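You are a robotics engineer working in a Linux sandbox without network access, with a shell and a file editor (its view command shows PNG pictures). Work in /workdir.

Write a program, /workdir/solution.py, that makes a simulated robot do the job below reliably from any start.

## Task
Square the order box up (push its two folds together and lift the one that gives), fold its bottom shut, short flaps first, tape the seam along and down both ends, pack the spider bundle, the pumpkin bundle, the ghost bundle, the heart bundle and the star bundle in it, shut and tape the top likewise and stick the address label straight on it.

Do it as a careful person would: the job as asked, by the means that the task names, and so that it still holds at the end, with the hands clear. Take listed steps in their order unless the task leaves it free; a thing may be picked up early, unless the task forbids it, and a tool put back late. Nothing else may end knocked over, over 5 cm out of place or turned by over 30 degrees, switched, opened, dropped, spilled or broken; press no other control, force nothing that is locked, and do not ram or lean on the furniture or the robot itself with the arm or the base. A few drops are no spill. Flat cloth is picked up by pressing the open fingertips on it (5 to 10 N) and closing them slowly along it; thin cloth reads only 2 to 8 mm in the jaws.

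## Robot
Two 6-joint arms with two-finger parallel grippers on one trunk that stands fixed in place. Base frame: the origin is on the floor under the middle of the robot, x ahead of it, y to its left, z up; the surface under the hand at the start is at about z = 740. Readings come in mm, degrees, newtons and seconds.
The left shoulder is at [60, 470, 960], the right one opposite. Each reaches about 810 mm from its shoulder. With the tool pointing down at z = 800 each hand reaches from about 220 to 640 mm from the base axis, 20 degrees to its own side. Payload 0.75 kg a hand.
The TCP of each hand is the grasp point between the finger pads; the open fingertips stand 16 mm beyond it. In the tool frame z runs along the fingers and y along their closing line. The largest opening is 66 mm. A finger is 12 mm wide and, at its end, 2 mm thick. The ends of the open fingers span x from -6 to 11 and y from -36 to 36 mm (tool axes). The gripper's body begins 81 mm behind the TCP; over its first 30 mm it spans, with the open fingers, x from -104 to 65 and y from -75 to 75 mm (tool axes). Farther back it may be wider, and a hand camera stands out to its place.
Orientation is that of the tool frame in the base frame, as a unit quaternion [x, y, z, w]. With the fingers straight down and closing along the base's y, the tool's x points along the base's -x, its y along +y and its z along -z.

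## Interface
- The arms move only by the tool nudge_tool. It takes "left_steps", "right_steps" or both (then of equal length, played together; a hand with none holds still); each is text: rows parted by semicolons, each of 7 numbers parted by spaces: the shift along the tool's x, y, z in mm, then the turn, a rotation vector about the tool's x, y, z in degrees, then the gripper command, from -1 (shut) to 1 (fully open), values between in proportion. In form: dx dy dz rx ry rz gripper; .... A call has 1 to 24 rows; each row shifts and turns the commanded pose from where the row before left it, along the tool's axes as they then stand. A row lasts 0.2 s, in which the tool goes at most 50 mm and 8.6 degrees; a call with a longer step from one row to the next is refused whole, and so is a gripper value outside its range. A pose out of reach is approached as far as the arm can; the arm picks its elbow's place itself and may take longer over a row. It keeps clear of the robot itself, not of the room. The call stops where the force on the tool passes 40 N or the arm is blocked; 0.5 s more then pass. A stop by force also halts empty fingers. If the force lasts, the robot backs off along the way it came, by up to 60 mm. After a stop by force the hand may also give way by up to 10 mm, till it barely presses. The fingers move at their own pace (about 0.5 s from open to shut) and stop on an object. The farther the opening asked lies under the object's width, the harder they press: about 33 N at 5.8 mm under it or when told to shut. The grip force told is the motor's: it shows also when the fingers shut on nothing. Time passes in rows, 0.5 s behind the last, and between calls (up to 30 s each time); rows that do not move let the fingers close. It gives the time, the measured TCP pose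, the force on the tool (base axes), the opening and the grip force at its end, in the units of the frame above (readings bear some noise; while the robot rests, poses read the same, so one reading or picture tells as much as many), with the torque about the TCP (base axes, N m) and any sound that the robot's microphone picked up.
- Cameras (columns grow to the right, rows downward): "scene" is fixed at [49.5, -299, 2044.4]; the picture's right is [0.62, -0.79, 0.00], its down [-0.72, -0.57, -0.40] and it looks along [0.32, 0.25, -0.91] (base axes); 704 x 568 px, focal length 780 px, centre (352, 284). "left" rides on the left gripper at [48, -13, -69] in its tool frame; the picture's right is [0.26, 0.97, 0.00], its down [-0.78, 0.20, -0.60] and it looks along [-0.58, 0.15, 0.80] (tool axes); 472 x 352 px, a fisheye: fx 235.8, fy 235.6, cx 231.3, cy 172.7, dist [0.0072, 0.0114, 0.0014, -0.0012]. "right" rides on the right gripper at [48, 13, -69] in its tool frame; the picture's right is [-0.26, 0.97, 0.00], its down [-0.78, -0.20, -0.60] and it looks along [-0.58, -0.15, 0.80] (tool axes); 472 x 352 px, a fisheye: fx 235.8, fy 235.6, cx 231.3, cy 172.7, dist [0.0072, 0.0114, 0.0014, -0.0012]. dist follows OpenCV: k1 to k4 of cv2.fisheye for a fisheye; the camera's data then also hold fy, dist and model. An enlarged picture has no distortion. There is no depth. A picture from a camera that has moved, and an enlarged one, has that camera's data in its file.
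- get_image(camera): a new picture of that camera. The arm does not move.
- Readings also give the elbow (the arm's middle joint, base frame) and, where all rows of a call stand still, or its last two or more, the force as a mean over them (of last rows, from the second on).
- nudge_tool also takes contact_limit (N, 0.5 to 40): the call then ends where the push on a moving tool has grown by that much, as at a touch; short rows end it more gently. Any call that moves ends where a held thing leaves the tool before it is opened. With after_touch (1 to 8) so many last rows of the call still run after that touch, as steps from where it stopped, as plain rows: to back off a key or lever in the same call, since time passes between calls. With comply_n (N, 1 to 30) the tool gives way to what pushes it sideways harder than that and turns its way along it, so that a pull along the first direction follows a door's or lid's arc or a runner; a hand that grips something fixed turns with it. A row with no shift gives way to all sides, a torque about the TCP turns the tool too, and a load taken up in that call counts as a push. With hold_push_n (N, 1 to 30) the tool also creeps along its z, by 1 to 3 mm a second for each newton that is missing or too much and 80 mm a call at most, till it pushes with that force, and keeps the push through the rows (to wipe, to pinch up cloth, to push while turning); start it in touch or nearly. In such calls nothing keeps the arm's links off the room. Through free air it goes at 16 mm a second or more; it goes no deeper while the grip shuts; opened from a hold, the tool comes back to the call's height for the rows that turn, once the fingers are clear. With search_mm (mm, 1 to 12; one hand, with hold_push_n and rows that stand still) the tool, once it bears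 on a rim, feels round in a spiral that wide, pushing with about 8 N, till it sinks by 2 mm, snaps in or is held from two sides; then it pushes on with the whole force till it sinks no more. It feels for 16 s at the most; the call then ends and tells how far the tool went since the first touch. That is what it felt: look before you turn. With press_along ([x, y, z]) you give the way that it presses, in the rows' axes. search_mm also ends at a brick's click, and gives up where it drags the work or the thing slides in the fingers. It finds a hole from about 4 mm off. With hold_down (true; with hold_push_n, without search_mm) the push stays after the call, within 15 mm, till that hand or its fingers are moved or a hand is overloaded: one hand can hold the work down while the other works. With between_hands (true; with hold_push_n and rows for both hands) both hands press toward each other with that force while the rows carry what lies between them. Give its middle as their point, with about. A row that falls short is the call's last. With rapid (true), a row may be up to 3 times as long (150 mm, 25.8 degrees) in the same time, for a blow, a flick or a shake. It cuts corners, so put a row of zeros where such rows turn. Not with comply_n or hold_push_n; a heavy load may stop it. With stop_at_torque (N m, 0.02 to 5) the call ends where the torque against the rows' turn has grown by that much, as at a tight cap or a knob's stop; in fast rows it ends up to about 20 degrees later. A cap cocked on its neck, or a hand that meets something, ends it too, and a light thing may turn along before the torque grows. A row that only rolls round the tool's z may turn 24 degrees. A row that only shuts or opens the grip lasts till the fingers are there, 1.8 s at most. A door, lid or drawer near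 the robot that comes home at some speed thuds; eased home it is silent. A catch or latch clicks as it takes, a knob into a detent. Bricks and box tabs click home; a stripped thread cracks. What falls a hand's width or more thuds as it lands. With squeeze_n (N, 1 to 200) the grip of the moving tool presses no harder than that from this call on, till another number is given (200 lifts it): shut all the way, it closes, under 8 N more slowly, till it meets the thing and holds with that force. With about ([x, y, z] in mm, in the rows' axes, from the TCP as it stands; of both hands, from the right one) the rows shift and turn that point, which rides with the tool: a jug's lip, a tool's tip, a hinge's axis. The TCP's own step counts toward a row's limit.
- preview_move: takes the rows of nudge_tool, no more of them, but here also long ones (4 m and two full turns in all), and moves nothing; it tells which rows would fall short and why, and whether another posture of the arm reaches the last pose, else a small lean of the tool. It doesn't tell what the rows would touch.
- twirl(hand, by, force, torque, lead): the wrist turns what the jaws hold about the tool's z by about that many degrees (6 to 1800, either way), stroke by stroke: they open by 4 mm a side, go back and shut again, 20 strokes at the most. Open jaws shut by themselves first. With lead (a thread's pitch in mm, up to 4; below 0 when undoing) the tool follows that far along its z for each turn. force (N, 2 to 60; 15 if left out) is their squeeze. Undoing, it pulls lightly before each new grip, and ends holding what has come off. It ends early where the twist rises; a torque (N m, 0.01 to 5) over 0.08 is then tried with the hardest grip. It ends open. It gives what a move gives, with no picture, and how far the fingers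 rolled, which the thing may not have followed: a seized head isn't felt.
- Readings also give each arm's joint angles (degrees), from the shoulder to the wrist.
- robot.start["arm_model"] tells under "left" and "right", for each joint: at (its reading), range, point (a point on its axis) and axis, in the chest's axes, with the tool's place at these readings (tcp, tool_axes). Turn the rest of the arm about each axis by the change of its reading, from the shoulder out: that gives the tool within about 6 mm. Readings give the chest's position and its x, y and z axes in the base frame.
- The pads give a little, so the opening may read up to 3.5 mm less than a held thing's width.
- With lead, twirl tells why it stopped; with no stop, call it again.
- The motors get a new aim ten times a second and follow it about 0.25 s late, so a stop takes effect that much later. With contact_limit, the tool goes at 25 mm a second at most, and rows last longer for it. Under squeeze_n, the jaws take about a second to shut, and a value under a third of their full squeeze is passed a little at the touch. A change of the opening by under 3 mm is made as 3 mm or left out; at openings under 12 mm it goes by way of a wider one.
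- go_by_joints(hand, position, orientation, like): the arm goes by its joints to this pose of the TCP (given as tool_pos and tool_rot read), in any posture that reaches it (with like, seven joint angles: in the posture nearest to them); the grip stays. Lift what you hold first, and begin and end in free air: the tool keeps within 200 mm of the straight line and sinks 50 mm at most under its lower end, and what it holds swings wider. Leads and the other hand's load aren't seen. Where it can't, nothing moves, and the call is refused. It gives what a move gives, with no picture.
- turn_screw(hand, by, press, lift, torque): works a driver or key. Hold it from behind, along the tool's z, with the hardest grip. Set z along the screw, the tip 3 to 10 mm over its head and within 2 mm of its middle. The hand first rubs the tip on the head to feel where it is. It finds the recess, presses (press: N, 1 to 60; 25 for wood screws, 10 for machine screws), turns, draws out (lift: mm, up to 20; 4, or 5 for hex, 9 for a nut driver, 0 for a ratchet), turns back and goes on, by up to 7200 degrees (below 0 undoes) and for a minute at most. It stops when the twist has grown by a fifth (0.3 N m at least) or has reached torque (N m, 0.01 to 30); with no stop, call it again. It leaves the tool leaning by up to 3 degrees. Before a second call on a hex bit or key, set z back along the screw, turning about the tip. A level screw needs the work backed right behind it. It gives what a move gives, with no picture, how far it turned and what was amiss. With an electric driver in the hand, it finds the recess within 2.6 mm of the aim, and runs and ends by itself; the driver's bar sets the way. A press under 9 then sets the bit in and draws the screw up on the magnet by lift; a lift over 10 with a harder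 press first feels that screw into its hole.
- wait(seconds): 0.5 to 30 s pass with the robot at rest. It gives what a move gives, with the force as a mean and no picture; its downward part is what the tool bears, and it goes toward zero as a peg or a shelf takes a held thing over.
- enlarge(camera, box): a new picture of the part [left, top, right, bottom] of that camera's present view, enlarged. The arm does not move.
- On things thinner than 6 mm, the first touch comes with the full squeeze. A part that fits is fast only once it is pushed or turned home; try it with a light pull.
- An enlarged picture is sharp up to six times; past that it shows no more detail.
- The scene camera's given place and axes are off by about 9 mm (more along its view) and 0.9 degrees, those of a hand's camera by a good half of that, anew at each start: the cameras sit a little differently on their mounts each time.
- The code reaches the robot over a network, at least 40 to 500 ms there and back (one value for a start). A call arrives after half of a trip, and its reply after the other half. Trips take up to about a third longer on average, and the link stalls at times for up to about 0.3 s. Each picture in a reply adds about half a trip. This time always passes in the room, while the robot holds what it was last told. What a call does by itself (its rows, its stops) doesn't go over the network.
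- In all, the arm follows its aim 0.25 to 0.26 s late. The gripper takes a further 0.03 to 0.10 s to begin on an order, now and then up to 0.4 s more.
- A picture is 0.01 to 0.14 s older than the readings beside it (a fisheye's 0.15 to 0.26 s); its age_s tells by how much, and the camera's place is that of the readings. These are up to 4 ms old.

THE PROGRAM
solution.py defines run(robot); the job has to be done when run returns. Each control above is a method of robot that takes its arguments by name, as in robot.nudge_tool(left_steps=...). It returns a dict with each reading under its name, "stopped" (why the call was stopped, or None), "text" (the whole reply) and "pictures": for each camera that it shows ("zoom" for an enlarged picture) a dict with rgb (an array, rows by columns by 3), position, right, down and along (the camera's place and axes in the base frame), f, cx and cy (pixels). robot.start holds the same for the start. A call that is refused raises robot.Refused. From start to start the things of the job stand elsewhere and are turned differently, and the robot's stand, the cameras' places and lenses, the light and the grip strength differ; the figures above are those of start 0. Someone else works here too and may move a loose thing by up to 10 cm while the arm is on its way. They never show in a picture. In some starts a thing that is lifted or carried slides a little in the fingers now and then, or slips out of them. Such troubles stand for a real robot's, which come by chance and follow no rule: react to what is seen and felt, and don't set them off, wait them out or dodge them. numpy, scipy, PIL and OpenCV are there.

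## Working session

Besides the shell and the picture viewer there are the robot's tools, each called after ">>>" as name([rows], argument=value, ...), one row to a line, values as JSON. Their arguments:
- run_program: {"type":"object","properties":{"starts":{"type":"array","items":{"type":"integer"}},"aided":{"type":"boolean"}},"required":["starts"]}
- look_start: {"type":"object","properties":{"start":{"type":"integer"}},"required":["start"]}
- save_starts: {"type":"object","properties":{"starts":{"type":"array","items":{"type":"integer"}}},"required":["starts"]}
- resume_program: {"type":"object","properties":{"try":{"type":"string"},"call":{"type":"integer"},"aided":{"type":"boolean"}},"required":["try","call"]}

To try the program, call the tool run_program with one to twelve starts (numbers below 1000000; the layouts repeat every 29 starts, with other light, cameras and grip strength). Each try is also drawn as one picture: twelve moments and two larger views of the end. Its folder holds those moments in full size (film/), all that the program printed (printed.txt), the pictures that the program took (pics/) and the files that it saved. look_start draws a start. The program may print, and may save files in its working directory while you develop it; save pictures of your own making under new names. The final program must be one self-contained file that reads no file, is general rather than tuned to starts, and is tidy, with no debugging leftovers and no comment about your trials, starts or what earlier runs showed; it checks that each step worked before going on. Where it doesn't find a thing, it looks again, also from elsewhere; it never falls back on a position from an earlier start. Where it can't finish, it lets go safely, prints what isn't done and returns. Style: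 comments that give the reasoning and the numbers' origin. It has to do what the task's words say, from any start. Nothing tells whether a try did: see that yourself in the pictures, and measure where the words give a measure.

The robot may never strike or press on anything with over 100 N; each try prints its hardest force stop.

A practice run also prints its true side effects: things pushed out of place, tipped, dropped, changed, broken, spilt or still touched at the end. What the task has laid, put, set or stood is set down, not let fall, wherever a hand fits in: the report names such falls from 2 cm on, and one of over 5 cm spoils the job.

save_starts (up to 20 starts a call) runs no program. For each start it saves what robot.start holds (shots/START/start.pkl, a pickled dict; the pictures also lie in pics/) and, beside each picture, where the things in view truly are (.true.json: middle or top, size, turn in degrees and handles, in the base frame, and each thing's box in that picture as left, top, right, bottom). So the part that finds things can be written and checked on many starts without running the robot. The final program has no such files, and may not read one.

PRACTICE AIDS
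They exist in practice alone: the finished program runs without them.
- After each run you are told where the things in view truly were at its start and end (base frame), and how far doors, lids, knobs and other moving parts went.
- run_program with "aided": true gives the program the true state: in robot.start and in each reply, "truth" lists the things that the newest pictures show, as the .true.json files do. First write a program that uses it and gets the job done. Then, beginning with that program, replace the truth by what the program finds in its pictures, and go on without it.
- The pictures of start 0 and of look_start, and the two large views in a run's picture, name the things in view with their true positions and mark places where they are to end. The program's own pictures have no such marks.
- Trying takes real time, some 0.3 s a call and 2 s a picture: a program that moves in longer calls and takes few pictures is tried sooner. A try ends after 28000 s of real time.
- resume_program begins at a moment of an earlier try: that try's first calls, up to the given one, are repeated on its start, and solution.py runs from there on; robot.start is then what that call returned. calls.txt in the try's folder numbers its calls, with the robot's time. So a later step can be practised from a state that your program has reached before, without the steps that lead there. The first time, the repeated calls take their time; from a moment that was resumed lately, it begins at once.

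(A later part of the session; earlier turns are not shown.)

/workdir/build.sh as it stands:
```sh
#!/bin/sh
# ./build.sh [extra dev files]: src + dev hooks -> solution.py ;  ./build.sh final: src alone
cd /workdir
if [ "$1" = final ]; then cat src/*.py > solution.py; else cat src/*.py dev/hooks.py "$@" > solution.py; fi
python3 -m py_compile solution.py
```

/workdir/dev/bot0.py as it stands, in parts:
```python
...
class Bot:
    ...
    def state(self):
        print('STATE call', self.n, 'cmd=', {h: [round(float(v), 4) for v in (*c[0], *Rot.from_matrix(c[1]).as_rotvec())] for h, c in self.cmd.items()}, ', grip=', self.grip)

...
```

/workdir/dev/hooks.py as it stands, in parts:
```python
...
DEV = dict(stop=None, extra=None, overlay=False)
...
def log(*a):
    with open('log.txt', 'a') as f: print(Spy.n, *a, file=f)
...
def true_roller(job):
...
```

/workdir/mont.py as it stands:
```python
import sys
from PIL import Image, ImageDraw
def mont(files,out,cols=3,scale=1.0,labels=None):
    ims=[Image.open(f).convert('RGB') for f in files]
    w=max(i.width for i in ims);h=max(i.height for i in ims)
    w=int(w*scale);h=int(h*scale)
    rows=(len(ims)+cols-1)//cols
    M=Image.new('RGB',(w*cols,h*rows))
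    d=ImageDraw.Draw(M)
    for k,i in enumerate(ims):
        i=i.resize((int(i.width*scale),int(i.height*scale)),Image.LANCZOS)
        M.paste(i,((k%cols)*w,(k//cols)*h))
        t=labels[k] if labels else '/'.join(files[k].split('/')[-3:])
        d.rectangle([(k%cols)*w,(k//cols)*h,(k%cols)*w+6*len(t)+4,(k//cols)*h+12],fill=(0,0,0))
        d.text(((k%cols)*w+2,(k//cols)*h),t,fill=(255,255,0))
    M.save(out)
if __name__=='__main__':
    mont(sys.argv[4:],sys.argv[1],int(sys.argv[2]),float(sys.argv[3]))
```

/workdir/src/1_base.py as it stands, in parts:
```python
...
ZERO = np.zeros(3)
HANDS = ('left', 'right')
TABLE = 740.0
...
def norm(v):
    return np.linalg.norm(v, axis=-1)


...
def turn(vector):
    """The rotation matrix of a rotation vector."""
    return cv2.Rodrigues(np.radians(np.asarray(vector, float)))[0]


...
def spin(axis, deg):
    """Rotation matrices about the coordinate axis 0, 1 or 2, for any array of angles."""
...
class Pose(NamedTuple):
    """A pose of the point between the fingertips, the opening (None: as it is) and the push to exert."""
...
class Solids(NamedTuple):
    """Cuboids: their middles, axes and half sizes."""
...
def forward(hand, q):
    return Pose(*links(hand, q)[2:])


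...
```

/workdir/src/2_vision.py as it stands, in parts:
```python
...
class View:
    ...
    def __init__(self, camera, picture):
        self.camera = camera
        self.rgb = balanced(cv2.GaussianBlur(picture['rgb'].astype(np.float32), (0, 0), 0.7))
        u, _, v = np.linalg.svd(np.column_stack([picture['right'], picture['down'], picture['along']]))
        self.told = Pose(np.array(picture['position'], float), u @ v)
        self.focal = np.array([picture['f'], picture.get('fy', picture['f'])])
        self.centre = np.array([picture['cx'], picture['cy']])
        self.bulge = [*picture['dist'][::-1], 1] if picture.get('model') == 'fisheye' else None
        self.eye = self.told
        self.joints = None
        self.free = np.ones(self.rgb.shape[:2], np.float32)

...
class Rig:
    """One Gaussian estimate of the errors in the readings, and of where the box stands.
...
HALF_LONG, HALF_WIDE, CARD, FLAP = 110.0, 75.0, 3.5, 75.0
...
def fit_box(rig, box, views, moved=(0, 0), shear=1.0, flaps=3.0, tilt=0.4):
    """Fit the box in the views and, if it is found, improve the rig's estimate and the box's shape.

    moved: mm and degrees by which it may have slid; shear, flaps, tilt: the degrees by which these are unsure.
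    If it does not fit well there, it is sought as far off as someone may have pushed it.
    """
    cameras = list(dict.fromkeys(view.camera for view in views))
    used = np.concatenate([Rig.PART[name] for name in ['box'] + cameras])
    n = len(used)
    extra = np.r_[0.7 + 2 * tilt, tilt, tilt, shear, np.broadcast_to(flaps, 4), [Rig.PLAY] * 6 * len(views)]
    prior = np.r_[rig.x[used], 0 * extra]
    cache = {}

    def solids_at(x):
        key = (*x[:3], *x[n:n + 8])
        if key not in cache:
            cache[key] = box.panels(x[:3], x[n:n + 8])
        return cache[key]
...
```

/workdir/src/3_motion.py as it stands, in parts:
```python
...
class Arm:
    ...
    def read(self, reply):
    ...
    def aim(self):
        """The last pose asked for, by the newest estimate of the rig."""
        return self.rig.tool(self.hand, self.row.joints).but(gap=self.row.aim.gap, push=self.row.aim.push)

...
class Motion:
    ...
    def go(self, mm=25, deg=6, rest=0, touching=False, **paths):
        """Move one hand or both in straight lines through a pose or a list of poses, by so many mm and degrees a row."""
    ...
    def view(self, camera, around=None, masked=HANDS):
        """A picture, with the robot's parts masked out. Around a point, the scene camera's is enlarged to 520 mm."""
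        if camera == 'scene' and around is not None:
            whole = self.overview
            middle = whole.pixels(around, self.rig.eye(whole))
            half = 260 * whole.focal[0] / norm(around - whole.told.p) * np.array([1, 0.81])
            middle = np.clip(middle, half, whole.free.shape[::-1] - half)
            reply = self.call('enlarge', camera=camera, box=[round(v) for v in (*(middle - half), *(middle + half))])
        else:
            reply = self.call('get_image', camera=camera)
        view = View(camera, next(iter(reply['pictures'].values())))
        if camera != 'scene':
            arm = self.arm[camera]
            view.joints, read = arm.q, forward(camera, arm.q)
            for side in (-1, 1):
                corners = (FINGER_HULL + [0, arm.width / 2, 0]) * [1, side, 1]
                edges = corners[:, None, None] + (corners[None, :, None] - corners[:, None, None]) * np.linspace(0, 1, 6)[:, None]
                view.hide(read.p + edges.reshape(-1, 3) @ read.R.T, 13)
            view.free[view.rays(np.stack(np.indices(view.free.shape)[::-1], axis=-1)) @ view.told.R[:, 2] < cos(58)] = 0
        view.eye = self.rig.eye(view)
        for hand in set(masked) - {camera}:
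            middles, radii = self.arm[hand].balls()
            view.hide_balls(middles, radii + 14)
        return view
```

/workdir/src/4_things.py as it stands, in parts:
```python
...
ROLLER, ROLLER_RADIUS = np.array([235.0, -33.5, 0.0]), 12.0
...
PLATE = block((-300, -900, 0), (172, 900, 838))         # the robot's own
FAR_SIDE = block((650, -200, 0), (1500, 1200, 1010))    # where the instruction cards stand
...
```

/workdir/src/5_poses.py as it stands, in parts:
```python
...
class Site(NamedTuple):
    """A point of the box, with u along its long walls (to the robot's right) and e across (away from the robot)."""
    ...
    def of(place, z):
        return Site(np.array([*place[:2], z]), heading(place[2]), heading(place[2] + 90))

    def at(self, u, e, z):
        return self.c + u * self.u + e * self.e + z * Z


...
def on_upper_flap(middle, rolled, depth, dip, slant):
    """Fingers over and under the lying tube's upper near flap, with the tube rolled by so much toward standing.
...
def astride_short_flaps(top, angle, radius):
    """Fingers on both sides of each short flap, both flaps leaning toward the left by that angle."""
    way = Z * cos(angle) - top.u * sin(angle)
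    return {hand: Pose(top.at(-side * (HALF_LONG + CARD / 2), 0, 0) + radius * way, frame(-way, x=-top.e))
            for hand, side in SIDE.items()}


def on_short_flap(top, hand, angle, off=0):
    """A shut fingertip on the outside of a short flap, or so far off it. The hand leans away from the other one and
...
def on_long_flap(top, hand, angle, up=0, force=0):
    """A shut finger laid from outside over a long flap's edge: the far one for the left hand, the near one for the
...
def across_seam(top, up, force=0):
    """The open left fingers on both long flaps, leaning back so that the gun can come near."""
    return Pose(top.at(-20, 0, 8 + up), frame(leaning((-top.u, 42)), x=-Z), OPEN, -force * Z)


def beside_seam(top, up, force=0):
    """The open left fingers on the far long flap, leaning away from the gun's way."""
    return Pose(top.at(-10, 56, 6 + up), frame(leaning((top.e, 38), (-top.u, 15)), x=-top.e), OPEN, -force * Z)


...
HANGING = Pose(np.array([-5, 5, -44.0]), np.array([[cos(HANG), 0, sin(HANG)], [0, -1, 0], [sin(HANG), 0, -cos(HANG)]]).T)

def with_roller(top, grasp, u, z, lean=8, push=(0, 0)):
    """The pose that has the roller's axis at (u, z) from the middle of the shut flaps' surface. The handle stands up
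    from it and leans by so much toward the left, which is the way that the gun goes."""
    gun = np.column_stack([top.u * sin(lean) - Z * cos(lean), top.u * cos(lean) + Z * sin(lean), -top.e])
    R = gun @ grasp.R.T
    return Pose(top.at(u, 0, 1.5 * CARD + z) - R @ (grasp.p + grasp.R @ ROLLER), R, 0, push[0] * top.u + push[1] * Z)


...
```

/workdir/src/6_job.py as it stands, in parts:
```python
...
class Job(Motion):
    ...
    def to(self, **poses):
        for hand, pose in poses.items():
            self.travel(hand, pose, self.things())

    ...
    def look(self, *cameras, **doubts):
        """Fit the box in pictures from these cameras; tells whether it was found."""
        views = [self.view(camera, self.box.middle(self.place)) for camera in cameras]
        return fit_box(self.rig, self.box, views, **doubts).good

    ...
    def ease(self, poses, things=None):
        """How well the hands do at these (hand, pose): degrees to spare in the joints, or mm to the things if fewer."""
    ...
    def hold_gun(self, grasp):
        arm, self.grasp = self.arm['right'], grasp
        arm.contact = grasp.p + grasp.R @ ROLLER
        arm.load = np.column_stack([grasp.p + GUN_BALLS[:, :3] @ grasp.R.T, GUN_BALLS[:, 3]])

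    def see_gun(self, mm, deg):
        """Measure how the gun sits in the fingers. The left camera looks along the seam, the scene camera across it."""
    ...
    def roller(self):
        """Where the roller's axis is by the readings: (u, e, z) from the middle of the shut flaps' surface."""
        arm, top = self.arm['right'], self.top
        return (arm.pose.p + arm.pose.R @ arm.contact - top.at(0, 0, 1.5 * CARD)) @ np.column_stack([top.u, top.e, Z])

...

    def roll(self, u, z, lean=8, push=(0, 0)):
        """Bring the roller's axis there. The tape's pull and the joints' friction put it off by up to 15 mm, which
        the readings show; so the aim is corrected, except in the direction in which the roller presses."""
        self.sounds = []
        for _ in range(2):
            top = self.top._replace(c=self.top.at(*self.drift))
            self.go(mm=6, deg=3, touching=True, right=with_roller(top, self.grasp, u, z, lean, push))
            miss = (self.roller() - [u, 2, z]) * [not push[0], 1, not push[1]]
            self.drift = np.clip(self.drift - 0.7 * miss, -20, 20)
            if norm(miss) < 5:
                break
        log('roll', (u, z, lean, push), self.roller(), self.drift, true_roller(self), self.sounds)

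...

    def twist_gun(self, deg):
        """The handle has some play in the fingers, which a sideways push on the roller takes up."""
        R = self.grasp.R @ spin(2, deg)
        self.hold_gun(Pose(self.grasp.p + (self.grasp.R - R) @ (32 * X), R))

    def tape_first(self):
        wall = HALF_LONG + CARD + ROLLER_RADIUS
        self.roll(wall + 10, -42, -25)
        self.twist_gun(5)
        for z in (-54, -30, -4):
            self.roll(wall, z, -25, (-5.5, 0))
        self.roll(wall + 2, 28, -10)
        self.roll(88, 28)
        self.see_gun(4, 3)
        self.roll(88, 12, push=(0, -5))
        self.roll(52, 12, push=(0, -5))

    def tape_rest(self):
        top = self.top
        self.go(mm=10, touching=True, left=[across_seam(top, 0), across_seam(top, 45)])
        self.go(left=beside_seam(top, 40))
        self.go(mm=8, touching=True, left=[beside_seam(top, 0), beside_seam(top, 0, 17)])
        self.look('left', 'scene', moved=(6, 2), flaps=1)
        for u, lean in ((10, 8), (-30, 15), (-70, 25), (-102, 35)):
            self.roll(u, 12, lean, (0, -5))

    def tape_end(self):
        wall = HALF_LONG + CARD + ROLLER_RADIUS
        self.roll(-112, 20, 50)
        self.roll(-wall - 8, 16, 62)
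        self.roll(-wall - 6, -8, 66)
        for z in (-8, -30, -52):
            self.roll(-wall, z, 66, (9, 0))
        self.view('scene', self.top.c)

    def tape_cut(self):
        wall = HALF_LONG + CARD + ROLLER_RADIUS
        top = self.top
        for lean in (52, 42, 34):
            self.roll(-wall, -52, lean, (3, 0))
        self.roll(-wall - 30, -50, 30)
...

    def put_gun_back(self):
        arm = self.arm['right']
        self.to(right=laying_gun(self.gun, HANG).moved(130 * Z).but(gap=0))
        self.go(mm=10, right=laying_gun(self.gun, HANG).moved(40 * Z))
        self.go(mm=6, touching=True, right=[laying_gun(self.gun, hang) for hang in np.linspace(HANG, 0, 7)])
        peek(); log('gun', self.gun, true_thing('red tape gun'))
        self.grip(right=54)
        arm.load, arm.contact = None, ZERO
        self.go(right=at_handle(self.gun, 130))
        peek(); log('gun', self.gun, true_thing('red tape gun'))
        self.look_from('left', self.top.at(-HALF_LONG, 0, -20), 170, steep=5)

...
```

View /workdir/v/a.png

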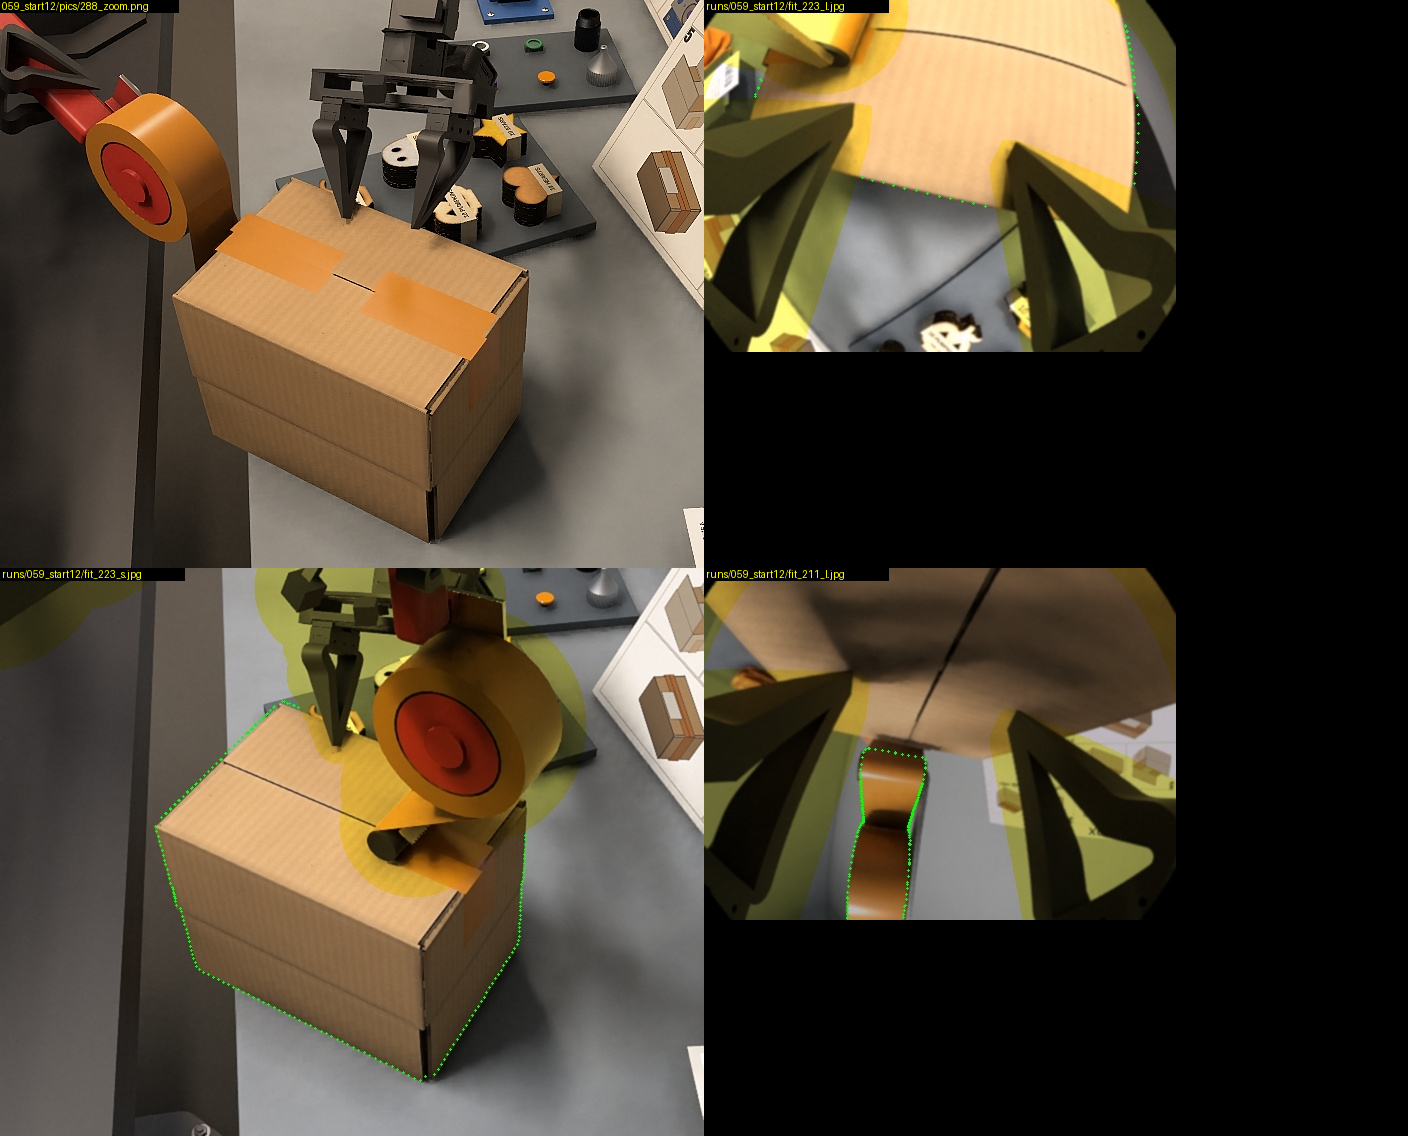

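```bash
cd /workdir && python3 - <<'E'
s=open('src/6_job.py').read()
a=s.index("    def roll(self, u, z")
b=s.index("    def put_gun_back(self):")
s=s[:a]+'''    def twist_gun(self, deg):
        """The handle has 6 degrees of play to either side in the fingers, which a push on the roller takes up."""
        R = self.grasp.R @ spin(2, deg + math.degrees(math.asin(self.grasp.R[1, 0])))
        self.hold_gun(Pose(self.grasp.p + (self.grasp.R - R) @ (32 * X), R))

    def roll(self, u, z, lean=8, push=(0, 0)):
        """Bring the roller's axis there. The tape's pull and the joints' friction put it off by up to 15 mm, which
        the readings show, so the aim is corrected. Where the roller presses, the aim follows it instead: the push is
        right only if it is reckoned from where the card is met."""
        self.sounds = []
        pressed = np.array([push[0], 0, push[1]]) != 0
        self.sunk = self.sunk * pressed
        for _ in range(3):
            top = self.top._replace(c=self.top.at(*(self.drift + self.sunk)))
            self.go(mm=6, deg=3, touching=True, right=with_roller(top, self.grasp, u, z, lean, push))
            miss = self.roller() - [u, 0, z] - self.sunk
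            self.drift = np.clip(self.drift - 0.7 * miss * ~pressed, -20, 20)
            self.sunk = np.clip(self.sunk + 0.7 * miss * pressed, -12, 12)
            if norm(miss * [1, 1.7, 1]) < 5:
                break
        log('roll', (u, z, lean, push), self.roller(), self.drift, self.sunk, true_roller(self), self.sounds)

    def tape_start(self):
        self.hold_gun(HANGING)
        self.drift = self.sunk = ZERO
        self.to(right=with_roller(self.top, self.grasp, 110, 70))
        self.go(right=with_roller(self.top, self.grasp, 100, 35))
        self.see_gun(9, 4)
        self.go(right=with_roller(self.top, self.grasp, 100, 28))
        self.see_gun(4, 2)
        self.go(right=[with_roller(self.top, self.grasp, *point) for point in ((150, 30), (145, -45, -6))])

    def tape_first(self):
        wall = HALF_LONG + CARD + ROLLER_RADIUS
        self.roll(wall + 10, -50, -6)
        self.twist_gun(6)
        for z in (-52, -28, -4):
            self.roll(wall, z, 0, (-4, 0))
        self.roll(wall + 2, 28)
        self.roll(90, 28)
        self.see_gun(4, 3)
        for u in (88, 52):
            self.roll(u, 12, push=(0, -4.5))

    def tape_rest(self):
        top = self.top
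        self.go(mm=10, touching=True, left=[across_seam(top, 0), across_seam(top, 45)])
        self.go(left=beside_seam(top, 40))
        self.go(mm=8, touching=True, left=[beside_seam(top, 0), beside_seam(top, 0, 17)])
        self.look('scene', moved=(6, 2), flaps=1)
        for u, lean in ((10, 8), (-30, 15), (-70, 25), (-102, 35)):
            self.roll(u, 12, lean, (0, -4.5))

    def tape_end(self):
        wall = HALF_LONG + CARD + ROLLER_RADIUS
        self.roll(-108, 26, 50)
        self.twist_gun(0)
        self.roll(-wall - 10, 18, 62)
        self.roll(-wall - 8, 2, 66)
        self.twist_gun(-6)
        for z in (-10, -30, -52):
            self.roll(-wall, z, 61, (4.5, 0))
        self.view('scene', self.top.c)

    def tape_cut(self):
        wall = HALF_LONG + CARD + ROLLER_RADIUS
        top = self.top
        for lean in (48, 38, 28):
            self.roll(-wall, -52, lean, (3, 0))
        self.roll(-wall - 30, -50, 30)
        self.roll(-wall - 100, -10, 20)
        self.roll(-wall - 70, 70)
        self.go(mm=10, left=[beside_seam(top, 0), beside_seam(top, 60)])

'''+s[b:]
open('src/6_job.py','w').write(s)
s=open('src/2_vision.py').read()
s=s.replace("""        self.joints = None
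""","""        self.joints, self.play = None, 0
""")
s=s.replace("[Rig.PLAY] * 6 * len(views)]","np.repeat([Rig.PLAY + view.play for view in views], 6)]")
open('src/2_vision.py','w').write(s)
s=open('src/3_motion.py').read()
s=s.replace("""            view.joints, read = arm.q, forward(camera, arm.q)
""","""            view.joints, read = arm.q, forward(camera, arm.q)
            view.play = 0.06 * norm(arm.aim.push)       # under a push the links flex beyond what the motors tell
""")
open('src/3_motion.py','w').write(s)
E
cat > dev/s.py <<'E'
DEV['stop']=15
E
cat > rl <<'E'
#!/bin/sh
/workdir/lg $1 ${2:-400} '^$' 260 | grep -E 'roll \(|fit|FAIL|STOP|=====|roller|peek' | sed 's/ boxoff \[[^]]*\]//'
E
chmod +x rl; ./build.sh dev/s.py
```

```text
(no output)
```

>>> resume_program(try="055_start12", call=184, aided=true)

```text
start 12: the program ran to its end; ended at 469 s after 96 calls; force stops 0; side effects: none; picture: runs/060_start12/film.png
truly, at the start (base frame, mm): order box middle [480.0, -113.0, 742.0], turned -96.0 degrees; spider bundle middle [350.0, 157.0, 769.0], turned 104.0 degrees; order box inside top [440.0, -109.0, 818.0], turned -96.0 degrees; pumpkin bundle middle [450.0, 133.0, 769.0], turned 104.0 degrees; ghost bundle middle [428.0, 224.0, 769.0], turned 104.0 degrees; heart bundle middle [543.0, 155.0, 769.0], turned 104.0 degrees; star bundle middle [520.0, 246.0, 769.0], turned 104.0 degrees; address label middle [610.0, -295.0, 815.0], turned -96.0 degrees; order picking board middle [442.0, 179.0, 747.0], turned 104.0 degrees; order box left bottom flap middle [404.0, -70.0, 748.0], turned to 0.0 degrees (shut 90.0, open 0.0); order box front bottom flap middle [396.0, -105.0, 742.0], turned to 0.0 degrees (shut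 90.0, open 0.0); order box left wall middle [483.0, -78.0, 748.0], turned to 2.0 degrees (shut 90.0, open 0.0); order box back bottom flap middle [381.0, -254.0, 751.0], turned to 0.0 degrees (shut 90.0, open 0.0); order box right bottom flap middle [382.0, -289.0, 744.0], turned to -0.0 degrees (shut 90.0, open 0.0); order box back wall middle [465.0, -262.0, 751.0], turned to 178.0 degrees (shut 90.0, open 0.0); order box left top flap middle [563.0, -86.0, 748.0], turned to 0.0 degrees (shut 90.0, open 0.0)
truly, at the end (base frame, mm): order box middle [300.0, -143.0, 861.0], turned -39.0 degrees; spider bundle middle [350.0, 157.0, 769.0], turned 104.0 degrees; order box inside top [348.0, -84.0, 901.0], turned -39.0 degrees; pumpkin bundle middle [450.0, 133.0, 769.0], turned 104.0 degrees; ghost bundle middle [428.0, 224.0, 769.0], turned 104.0 degrees; heart bundle middle [543.0, 155.0, 769.0], turned 104.0 degrees; star bundle middle [520.0, 246.0, 769.0], turned 104.0 degrees; address label middle [610.0, -295.0, 815.0], turned -96.0 degrees; order box left bottom flap middle [290.0, -35.0, 903.0], turned to 90.0 degrees (shut 90.0, open 0.0); order box left wall middle [259.0, -12.0, 861.0], turned to 91.6 degrees (shut 90.0, open 0.0); order box back bottom flap middle [369.0, -51.0, 907.0], turned to 90.3 degrees (shut 90.0, open 0.0); order box front bottom flap middle [324.0, -114.0, 907.0], turned to 90.1 degrees (shut 90.0, open 0.0); red tape gun middle [473.0, -464.0, 769.0], turned 5.0 degrees; order box back wall middle [393.0, -21.0, 861.0], turned to 88.4 degrees (shut 90.0, open 0.0); order box left top flap middle [259.0, -12.0, 782.0], turned to -0.0 degrees (shut 90.0, open 0.0); order box right bottom flap middle [403.0, -130.0, 903.0],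 turned to 90.0 degrees (shut 90.0, open 0.0)
truly, parts that move: order box left bottom flap turns from 90 (shut) to 0 (open) degrees: 0 at the start, 0 to 90 on the way, 90 at the end; order box front bottom flap turns from 90 (shut) to 0 (open) degrees: 0 at the start, 0 to 90.3 on the way, 90.1 at the end; order box left wall turns from 90 (shut) to 0 (open) degrees: 2 at the start, 2 to 91.6 on the way, 91.6 at the end; order box back bottom flap turns from 90 (shut) to 0 (open) degrees: 0 at the start, 0 to 90.3 on the way, 90.3 at the end; order box right bottom flap turns from 90 (shut) to 0 (open) degrees: -0 at the start, -0 to 90 on the way, 90 at the end; order box back wall turns from 90 (shut) to 0 (open) degrees: 178 at the start, 88.4 to 178 on the way, 88.4 at the end; order box left top flap turns from 90 (shut) to 0 (open) degrees: 0 at the start, 0 to 0 on the way, -0 at the end; order box right wall turns from 90 (shut) to 0 (open) degrees: 91.5 at the start, 91.5 to 91.6 on the way, 91.6 at the end
mismatch [ 0.  -0.1  0.1] 345.5
184 resumed /workdir/runs/055_start12/state_184_345.5.pkl
11@195 12@218 13@231 14@249 15@268 16@280
```

```bash
cd /workdir; ./rl 060; ls runs/060*/pics | grep -E 'zoom.png|left.png'
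```

```text
184 ===== 10 t0
189 gunfit False 171 0.49 [-6.5 -7.3 -6.3 -0.9 1.4 -1.1]
190 roller [106.1 -6. 39.8] true [102.6 -6.1 36.8]
193 gunfit False 177 0.53 [0.3 -0.7 0.6 -0.4 0.2 0.1]
194 roller [99.2 -2.2 26.2] true [95.9 0.1 23.9]
195 ===== 11 t1
197 roll (135.5, -50, -6, (0, 0)) [135.3 -0.2 -47.6] [0.2 0.1 -1.7] [0. 0. 0.] true [133.5 -1. -49.9] []
200 roll (125.5, -52, 0, (-4, 0)) [127.7 -1.9 -50.7] [0.2 4.3 2.6] [2.1 0. 0. ] true [124.8 -1.2 -52.9] []
202 roll (125.5, -28, 0, (-4, 0)) [127.5 -0.3 -29.2] [0.2 4.5 3.4] [2. 0. 0.] true [124.2 -1. -31.4] ['rip']
204 roll (125.5, -4, 0, (-4, 0)) [127.4 1.2 -7.6] [0.2 3.7 5.9] [1.9 0. 0. ] true [123.9 -0.3 -9.5] ['rip']
207 roll (127.5, 28, 8, (0, 0)) [127.7 1.3 27.6] [2.6 0.1 5. ] [0. 0. 0.] true [112.8 0.6 25.1] []
209 roll (90, 28, 8, (0, 0)) [91.2 -0.7 27.5] [1.7 0.6 5.4] [0. 0. 0.] true [76.5 -2.1 24.8] []
211 gunfit False 171 0.51 [4.6 1.9 2.9 -3.1 0.1 2.8]
212 roller [76.5 -1.8 22.8] true [76.5 -2.1 24.8]
215 roll (88, 12, 8, (0, -4.5)) [86.9 -1.9 9.1] [5.3 6.4 5.4] [0. 0. -2.5] true [83.7 -4.4 11.3] ['rip']
217 roll (52, 12, 8, (0, -4.5)) [57. 0.2 9.7] [1.8 6.2 5.4] [0. 0. -2.4] true [51.2 -2. 11.3] ['rip']
218 ===== 12 t2
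222 fit s ok 124 0.81 s3 [349. -81.2 -38.9] shear 91 [90. 90. 90. 90.] | true front [298. -146. 861.] yaw -39.0 tilt 90 bb=90 b=88 fb=90 lb=90 l=92 rb=90 r=92
224 roll (10, 12, 8, (0, -4.5)) [7.5 -1.7 10.1] [3.5 7.4 5.4] [0. 0. -2.] true [-0.4 3.4 11.5] ['rip']
226 roll (-30, 12, 15, (0, -4.5)) [-29.6 2.3 10.3] [3.2 5.8 5.4] [0. 0. -1.8] true [-38. 3.8 11.6] ['rip, rip']
228 roll (-70, 12, 25, (0, -4.5)) [-70.1 1.9 11.2] [3.3 4.5 5.4] [0. 0. -1.1] true [-78.3 3.5 11.2] ['rip, rip']
230 roll (-102, 12, 35, (0, -4.5)) [-100.8 2.1 11.8] [2.5 3.1 5.4] [0. 0. -0.4] true [-108.4 4.5 11.8] ['rip']
231 ===== 13 t3
234 roll (-108, 26, 50, (0, 0)) [-109.2 -1.3 22. ] [6.2 4.4 12.3] [0. 0. -0.] true [-122.1 -0. 17.5] []
237 roll (-135.5, 18, 62, (0, 0)) [-134.1 0.9 16.3] [3.7 1.5 14.4] [0. 0. -0.] true [-140.7 1.4 15. ] []
239 roll (-133.5, 2, 66, (0, 0)) [-132.4 -1.5 0.1] [3. 2.5 15.7] [0. 0. -0.] true [-139.9 -0.3 -2.3] []
242 roll (-125.5, -10, 61, (4.5, 0)) [-120.2 -2.2 -10.1] [3. 7.7 18.8] [4.7 0. -0. ] true [-128. -5.3 -14.3] ['rip']
244 roll (-125.5, -30, 61, (4.5, 0)) [-119.6 -1. -27.8] [3. 8.4 17.2] [5.5 0. 0. ] true [-127.9 -11.6 -32.3] ['rip']
247 roll (-125.5, -52, 61, (4.5, 0)) [-116.4 -0.1 -53.5] [3. 8.5 14.6] [8.4 0. 0. ] true [-133.2 -35.4 -61.1] ['rip']
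249 ===== 14 cut
252 roll (-125.5, -52, 48, (3, 0)) [-115.8 -0.5 -52.7] [3. 10.5 18.7] [9.6 0. 0. ] true [-133.1 -37.1 -54.8] ['snap']
254 roll (-125.5, -52, 38, (3, 0)) [-120.2 0.4 -50.9] [3. 10.2 17.9] [6.6 0. 0. ] true [-137.4 -34.7 -52. ] []
258 roll (-125.5, -52, 28, (3, 0)) [-124.6 1.6 -46.6] [3. 9.3 8.2] [1. 0. 0.] true [-139.6 -34.2 -44.7] []
262 roll (-155.5, -50, 30, (0, 0)) [-155.1 0.9 -51.5] [5.4 6.1 15.1] [0. 0. 0.] true [-166.1 -33.6 -49.6] []
265 roll (-225.5, -10, 20, (0, 0)) [-226.3 -0.2 -13.4] [6.2 4.4 12. ] [0. 0. 0.] true [-237.1 -37.3 -10.7] []
267 roll (-195.5, 70, 8, (0, 0)) [-195.9 1.1 72.9] [6.5 3.7 10. ] [0. 0. 0.] true [-204. -35.1 77.3] []
268 ===== 15 back
274 peek front [300. -143. 861.] yaw -39.0 tilt 90 bb=90 b=88 fb=90 lb=90 l=92 rb=90 r=92
277 peek front [300. -143. 861.] yaw -39.0 tilt 90 bb=90 b=88 fb=90 lb=90 l=92 rb=90 r=92
228_left.png
229_zoom.png
232_left.png
233_zoom.png
250_left.png
251_zoom.png
262_zoom.png
288_zoom.png
320_left.png
```

```bash
cd /workdir; python3 mont.py v/a.png 2 1.0 runs/060*/pics/288_zoom.png runs/060*/pics/320_left.png runs/060*/fit_222_s.jpg runs/060*/film/09*.png
```

```text
(no output)
```

View /workdir/v/a.png

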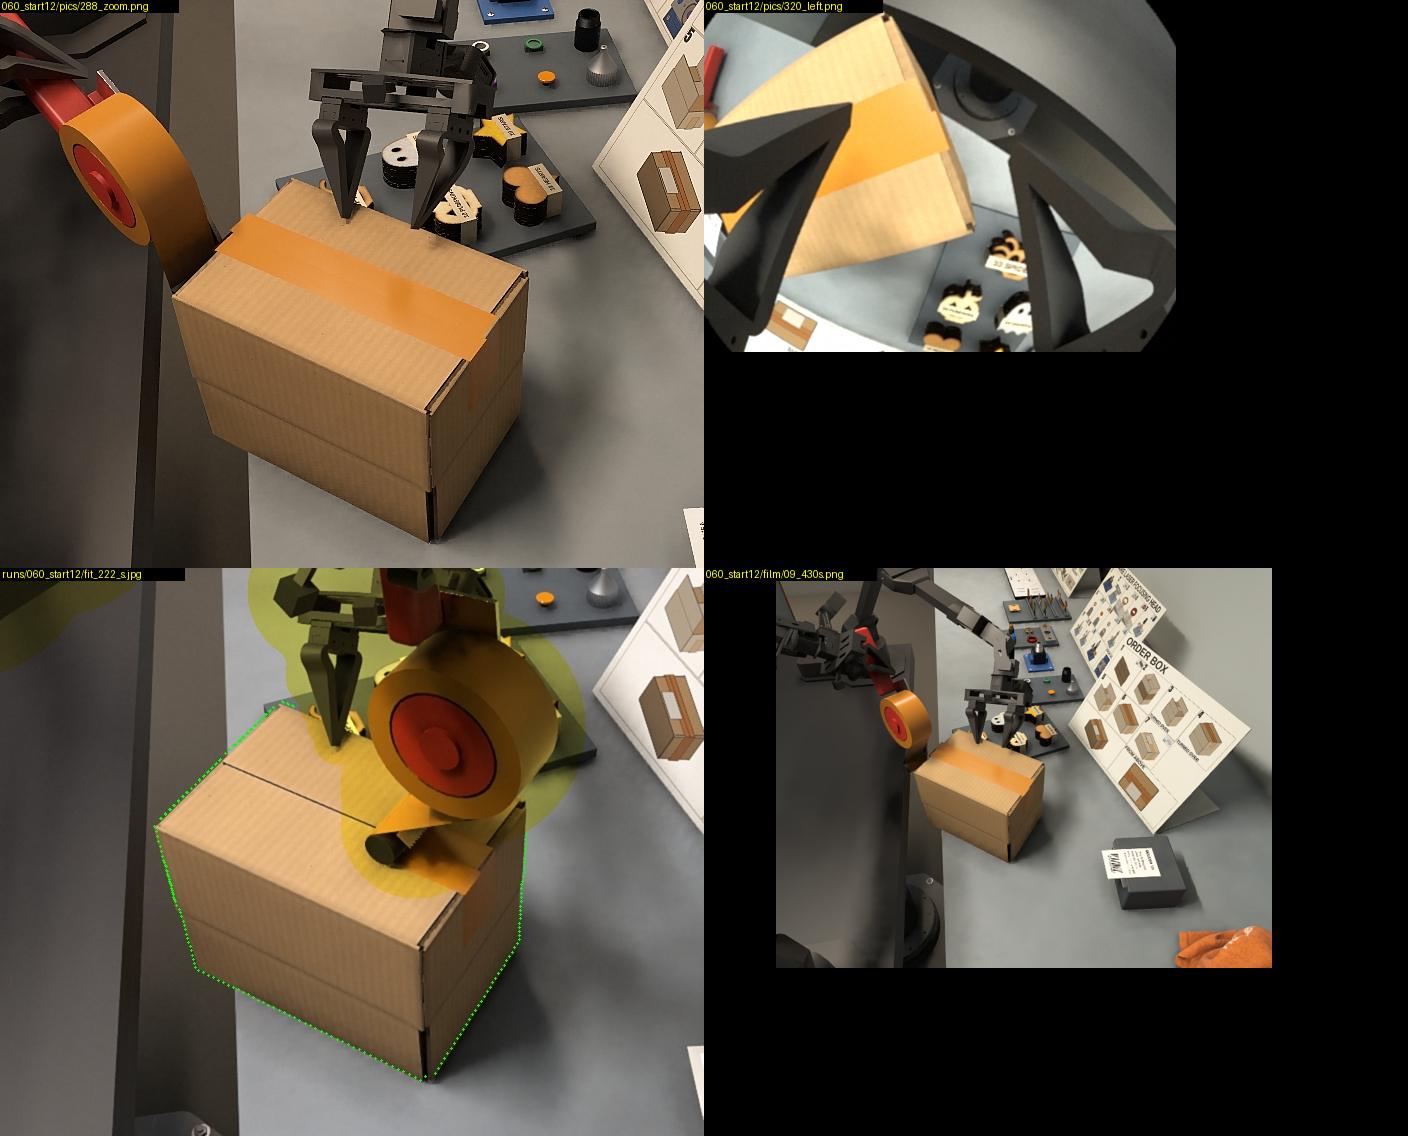

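```bash
cd /workdir && python3 - <<'E'
s=open('src/5_poses.py').read()
s=s.replace("def with_roller(top, grasp, u, z, lean=8, push=(0, 0)):","def with_roller(top, grasp, u, z, lean=8, push=(0, 0), skew=(0, 0)):")
s=s.replace("    R = gun @ grasp.R.T\n","    R = turn(skew[0] * top.u + skew[1] * Z) @ gun @ grasp.R.T\n")
open('src/5_poses.py','w').write(s)
s=open('src/6_job.py').read()
s=s.replace("def roll(self, u, z, lean=8, push=(0, 0)):","def roll(self, u, z, lean=8, push=(0, 0), skew=(0, 0)):")
s=s.replace("with_roller(top, self.grasp, u, z, lean, push))","with_roller(top, self.grasp, u, z, lean, push, skew))")
open('src/6_job.py','w').write(s)
E
cat > dev/s.py <<'E'
SKEW=(5,-3); F=4.5
def tape_end(self):
    wall = HALF_LONG + CARD + ROLLER_RADIUS
    self.roll(-108, 26, 50)
    self.twist_gun(0)
    self.roll(-wall - 10, 18, 62)
    self.roll(-wall - 8, 2, 66, skew=SKEW)
    self.twist_gun(-6)
    for z in (-10, -20, -30, -40, -52):
        top = self.top._replace(c=self.top.at(*(self.drift+[4,4,2])))
        self.sounds=[]
        self.go(mm=6, deg=3, touching=True, right=with_roller(top, self.grasp, -wall, z, 61, (F,0), SKEW))
        log('roll (',z, self.roller(), self.arm['right'].width, true_roller(self), self.sounds)
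    self.view('scene', self.top.c)
Job.tape_end=tape_end
DEV['stop']=13
E
./build.sh dev/s.py
```

```text
(no output)
```

>>> resume_program(try="060_start12", call=231, aided=true)

```text
start 12: the program ran to its end; ended at 405 s after 4 calls; force stops 0; side effects: order carton back bottom is still touched; tape gun is still touched; picture: runs/061_start12/film.png
truly, at the start (base frame, mm): order box middle [480.0, -113.0, 742.0], turned -96.0 degrees; spider bundle middle [350.0, 157.0, 769.0], turned 104.0 degrees; order box inside top [440.0, -109.0, 818.0], turned -96.0 degrees; pumpkin bundle middle [450.0, 133.0, 769.0], turned 104.0 degrees; ghost bundle middle [428.0, 224.0, 769.0], turned 104.0 degrees; heart bundle middle [543.0, 155.0, 769.0], turned 104.0 degrees; star bundle middle [520.0, 246.0, 769.0], turned 104.0 degrees; address label middle [610.0, -295.0, 815.0], turned -96.0 degrees; order picking board middle [442.0, 179.0, 747.0], turned 104.0 degrees; order box left bottom flap middle [404.0, -70.0, 748.0], turned to 0.0 degrees (shut 90.0, open 0.0); order box front bottom flap middle [396.0, -105.0, 742.0], turned to 0.0 degrees (shut 90.0, open 0.0); order box left wall middle [483.0, -78.0, 748.0], turned to 2.0 degrees (shut 90.0, open 0.0); order box back bottom flap middle [381.0, -254.0, 751.0], turned to 0.0 degrees (shut 90.0, open 0.0); order box right bottom flap middle [382.0, -289.0, 744.0], turned to -0.0 degrees (shut 90.0, open 0.0); order box back wall middle [465.0, -262.0, 751.0], turned to 178.0 degrees (shut 90.0, open 0.0); order box left top flap middle [563.0, -86.0, 748.0], turned to 0.0 degrees (shut 90.0, open 0.0)
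truly, at the end (base frame, mm): order box middle [299.0, -145.0, 861.0], turned -39.0 degrees; spider bundle middle [350.0, 157.0, 769.0], turned 104.0 degrees; order box inside top [347.0, -85.0, 901.0], turned -39.0 degrees; pumpkin bundle middle [450.0, 133.0, 769.0], turned 104.0 degrees; ghost bundle middle [428.0, 224.0, 769.0], turned 104.0 degrees; heart bundle middle [543.0, 155.0, 769.0], turned 104.0 degrees; star bundle middle [520.0, 246.0, 769.0], turned 104.0 degrees; address label middle [610.0, -295.0, 815.0], turned -96.0 degrees; order box back bottom flap middle [368.0, -52.0, 907.0], turned to 90.3 degrees (shut 90.0, open 0.0); order box back wall middle [393.0, -23.0, 861.0], turned to 88.5 degrees (shut 90.0, open 0.0); red tape gun middle [201.0, 38.0, 1057.0], turned -41.0 degrees; order box left bottom flap middle [289.0, -36.0, 903.0], turned to 90.0 degrees (shut 90.0, open 0.0); order box front bottom flap middle [323.0, -115.0, 907.0], turned to 90.2 degrees (shut 90.0, open 0.0); order box right bottom flap middle [402.0, -131.0, 903.0], turned to 90.0 degrees (shut 90.0, open 0.0); order box left wall middle [259.0, -13.0, 861.0], turned to 91.5 degrees (shut 90.0, open 0.0); order box back top flap middle [393.0, -23.0, 778.0], turned to -0.3 degrees (shut 90.0, open 0.0)
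truly, parts that move: order box left bottom flap turns from 90 (shut) to 0 (open) degrees: 0 at the start, 0 to 90 on the way, 90 at the end; order box front bottom flap turns from 90 (shut) to 0 (open) degrees: 0 at the start, 0 to 90.3 on the way, 90.2 at the end; order box left wall turns from 90 (shut) to 0 (open) degrees: 2 at the start, 2 to 91.5 on the way, 91.5 at the end; order box back bottom flap turns from 90 (shut) to 0 (open) degrees: 0 at the start, 0 to 90.3 on the way, 90.3 at the end; order box right bottom flap turns from 90 (shut) to 0 (open) degrees: -0 at the start, -0 to 90 on the way, 90 at the end; order box back wall turns from 90 (shut) to 0 (open) degrees: 178 at the start, 88.5 to 178 on the way, 88.5 at the end; order box left top flap turns from 90 (shut) to 0 (open) degrees: 0 at the start, 0 to 0 on the way, 0 at the end; order box right wall turns from 90 (shut) to 0 (open) degrees: 91.5 at the start, 91.5 to 91.5 on the way, 91.5 at the end
mismatch [0.  0.  0.1] 400.8
231 resumed /workdir/runs/060_start12/state_231_400.8.pkl
235 FAILED t3 OutOfReach('the right hand cannot get to [ 142.  124. 1064.]') [('tape_end', 1700), ('roll', 1485), ('go', 740), ('row_to', 694)]
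```

```bash
cd /workdir; ./rl 061; ./lg 060 200 | grep -E '^(23[2-9]|24[0-9]) .*err' | cut -c1-150;  ./lg 061 200 | grep -E 'err' | cut -c1-150
```

```text
231 ===== 13 t3
235 roll (-108, 26, 50, (0, 0)) [-107. -0.4 21.4] [5.2 3.9 17.4] [0. 0. -0.] true [-119.6 0.8 16. ] []
235 FAILED t3 OutOfReach('the right hand cannot get to [142. 124. 1064.]') [('tape_end', 1700), ('roll', 1485), ('go', 740), ('row_to', 694)]
232 tape_end/roll r [181 91 1083] err [-1.8 1. -8.1] F [1 -7 -5] w 22 q [97 35 52 -59 86 26]
233 tape_end/roll r [183 90 1083] err [-2.8 1.8 -11.6] F [0 -2 -7] w 22 q [97 35 51 -59 86 25]
235 tape_end/roll r [143 126 1049] err [-0.2 1.8 -10.4] F [2 -10 -6] w 22 q [102 54 29 -69 95 14]
236 tape_end/roll r [141 125 1047] err [-0.1 1.9 -12.9] F [2 -3 -6] w 22 q [102 54 29 -70 95 14]
238 tape_end/roll r [135 127 1021] err [0.6 0.4 -12.8] F [0 -2 -2] w 22 q [103 57 30 -72 96 16]
240 tape_end/roll r [150 115 1016] err [1. -1.4 -21.3] F [-8 15 -4] w 22 q [102 52 41 -72 94 19]
241 tape_end/roll r [153 116 1021] err [-0.7 -1.2 -19.3] F [-4 3 -7] w 22 q [102 52 40 -72 94 18]
243 tape_end/roll r [154 116 1004] err [-1.9 -1.5 -16.5] F [-5 6 -3] w 22 q [102 52 43 -72 93 22]
245 tape_end/roll r [156 114 987] err [-1.2 -3.2 -10.5] F [-4 5 -2] w 22 q [101 52 47 -72 91 26]
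246 tape_end/roll r [158 114 980] err [-0.7 -3.1 -13.7] F [-6 9 -4] w 23 q [101 52 48 -72 91 26]
232 tape_end/roll r [182 91 1082] err [-1.3 1.5 -8.5] F [2 -8 -6] w 22 q [97 35 51 -60 86 26]
233 tape_end/roll r [183 91 1080] err [-2.4 2.8 -14.8] F [-2 9 -3] w 22 q [97 35 51 -60 86 25]
234 tape_end/roll r [184 91 1081] err [-1.9 2.5 -18.1] F [1 -3 -7] w 22 q [97 35 51 -60 86 25]
```

```bash
cd /workdir && cat dev/q6.py dev/q7.py; cat > dev/q9.py <<'E'
exec(open('/workdir/dev/off.py').read())
job=state('runs/055*/state_184*'); job.rig=Rig()
near=Solids.of([PLATE,FAR_SIDE])
def groups(place):
    high, low = Site.of(place, TABLE + 163.5), Site.of(place, TABLE + 91)
    G={}
    G['stand']=[('right', on_upper_flap(Site.of(place, TABLE + 140), 90, -10, -8, 0))]
    G['lock']=list(astride_short_flaps(high, 15, 95).items())
    for hand in HANDS:
        G['s'+hand[0]]=[(hand, on_short_flap(top, hand, a, o)) for top in (high,low) for a,o in ((90,0),(70,30),(130,0),(0,10))]
        G['l'+hand[0]]=[(hand, on_long_flap(top, hand, a)) for top in (high,low) for a in (0,90)]
    G['hold']=[('left',f(top,0)) for top in (high,low) for f in (across_seam,beside_seam)]
    G['far']=[('right',with_roller(top,HANGING,*p)) for top in (high,low) for p in ((150,30),(140,-50,-6))]
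    for l in (66,74,82):
        G['n%d'%l]=[('right',with_roller(top,HANGING,*p)) for top in (high,low) for p in ((-135,10,l),(-125,-45,l))]
    G['h82']=[('right',with_roller(high,HANGING,*p)) for p in ((-135,10,82),(-125,-45,82))]
    return G
for yaw in (0,-10,-20,-30,-40):
  for x in (340,380,420,460):
    for y in (-40,-90,-140):
        G=groups((x,y,yaw)); r={k:job.ease(v,near) for k,v in G.items()}
        if min(v for k,v in r.items() if k[0] not in 'nh')>-8: print(yaw,x,y,' '.join('%s=%d'%kv for kv in r.items()))
E
python3 dev/q9.py
```

```text
exec(open('/workdir/dev/off.py').read())
job=state('/workdir/runs/050_start12/state_210*'); job.rig=Rig()
plate=Solids.of([PLATE])
def groups(place):
    high, low = Site.of(place, TABLE + 163.5), Site.of(place, TABLE + 91)
    G={}
    G['up']=[('right', on_upper_flap(Site.of(place, TABLE + 140), 90, -10, -8, 0))]
    G['as']=list(astride_short_flaps(high, 15, 95).items())
    G['sh']=[(hand, on_short_flap(top, hand, angle, off)) for angle, off in ((90, 0), (70, 30)) for top in (high,low) for hand in HANDS]
    G['lo']=[(hand, on_long_flap(top, hand, angle)) for angle in (0,90) for top in (high,low) for hand in HANDS]
    G['far']=[('right',with_roller(top,HANGING,u,z,8)) for top in (high,low) for u,z in ((150,30),(145,-60))]
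    G['ac']=[('left',across_seam(top,up)) for top in (high,low) for up in (0,60)]
    G['be']=[('left',beside_seam(top,up)) for top in (high,low) for up in (0,30)]
    return G
def maxlean(place):
    best=0
    for l in range(45,90,3):
        P=[('right',with_roller(Site.of(place, TABLE + h),HANGING,u,z,l-d)) for h in (163.5,91) for u,z,d in ((-132,-5,0),(-132,-55,0))]
        if job.ease(P,plate)>3: best=l
        else: break
    return best
for yaw in (-15,-25,-35,-45):
    print('yaw',yaw)
    for x in (340,370,400,430):
        row=[]
        for y in (-70,-100,-130,-160):
            G=groups((x,y,yaw)); E={k:job.ease(v,plate) for k,v in G.items()}; k=min(E,key=E.get)
            row.append('%3s %4.0f l%2d'%(k,E[k],maxlean((x,y,yaw))))
        print(x,' | '.join(row))
exec(open('/workdir/dev/off.py').read())
job=state('/workdir/runs/050_start12/state_210*'); job.rig=Rig()
room=Solids.of([PLATE,FAR_SIDE,block((172, -1200, 0), (1500, 1200, TABLE))])
def rep(tag,place,z,r):
    P=at_end_walls(Site.of(place,z),r)
    print(tag,np.round(place),round(z),r,' | '.join('%s %s %.0f'%(h[0],None if job.rig.joints(h,p) is None else job.rig.joints(h,p).round(),job.ease([(h,p)],room)) for h,p in P.items()))
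A,B,C=np.array((355,-100,-35.)),np.array((390,-130,-98.)),np.array((380,-240,-85.))
for t in (0,.15,.3,.45,.6,.8): rep('start',A+(B-A)*t,861+74*min(1,5*t),0)
for r in (0,30,60,90,120,135,150,165,180): rep('air',B,915,r)
for t in (.5,1): rep('down',B+(C-B)*t,915-127*t,180)
-20 340 -90 stand=22 lock=26 sl=0 ll=2 sr=12 lr=35 hold=26 far=40 n66=33 n74=-4 n82=-44 h82=27
-30 340 -90 stand=21 lock=37 sl=5 ll=12 sr=27 lr=26 hold=30 far=39 n66=23 n74=-4 n82=-44 h82=15
-40 340 -90 stand=21 lock=37 sl=12 ll=23 sr=35 lr=18 hold=21 far=32 n66=-50 n74=-50 n82=-50 h82=-50
-40 340 -140 stand=39 lock=34 sl=6 ll=23 sr=37 lr=22 hold=17 far=35 n66=20 n74=-4 n82=-44 h82=11
```

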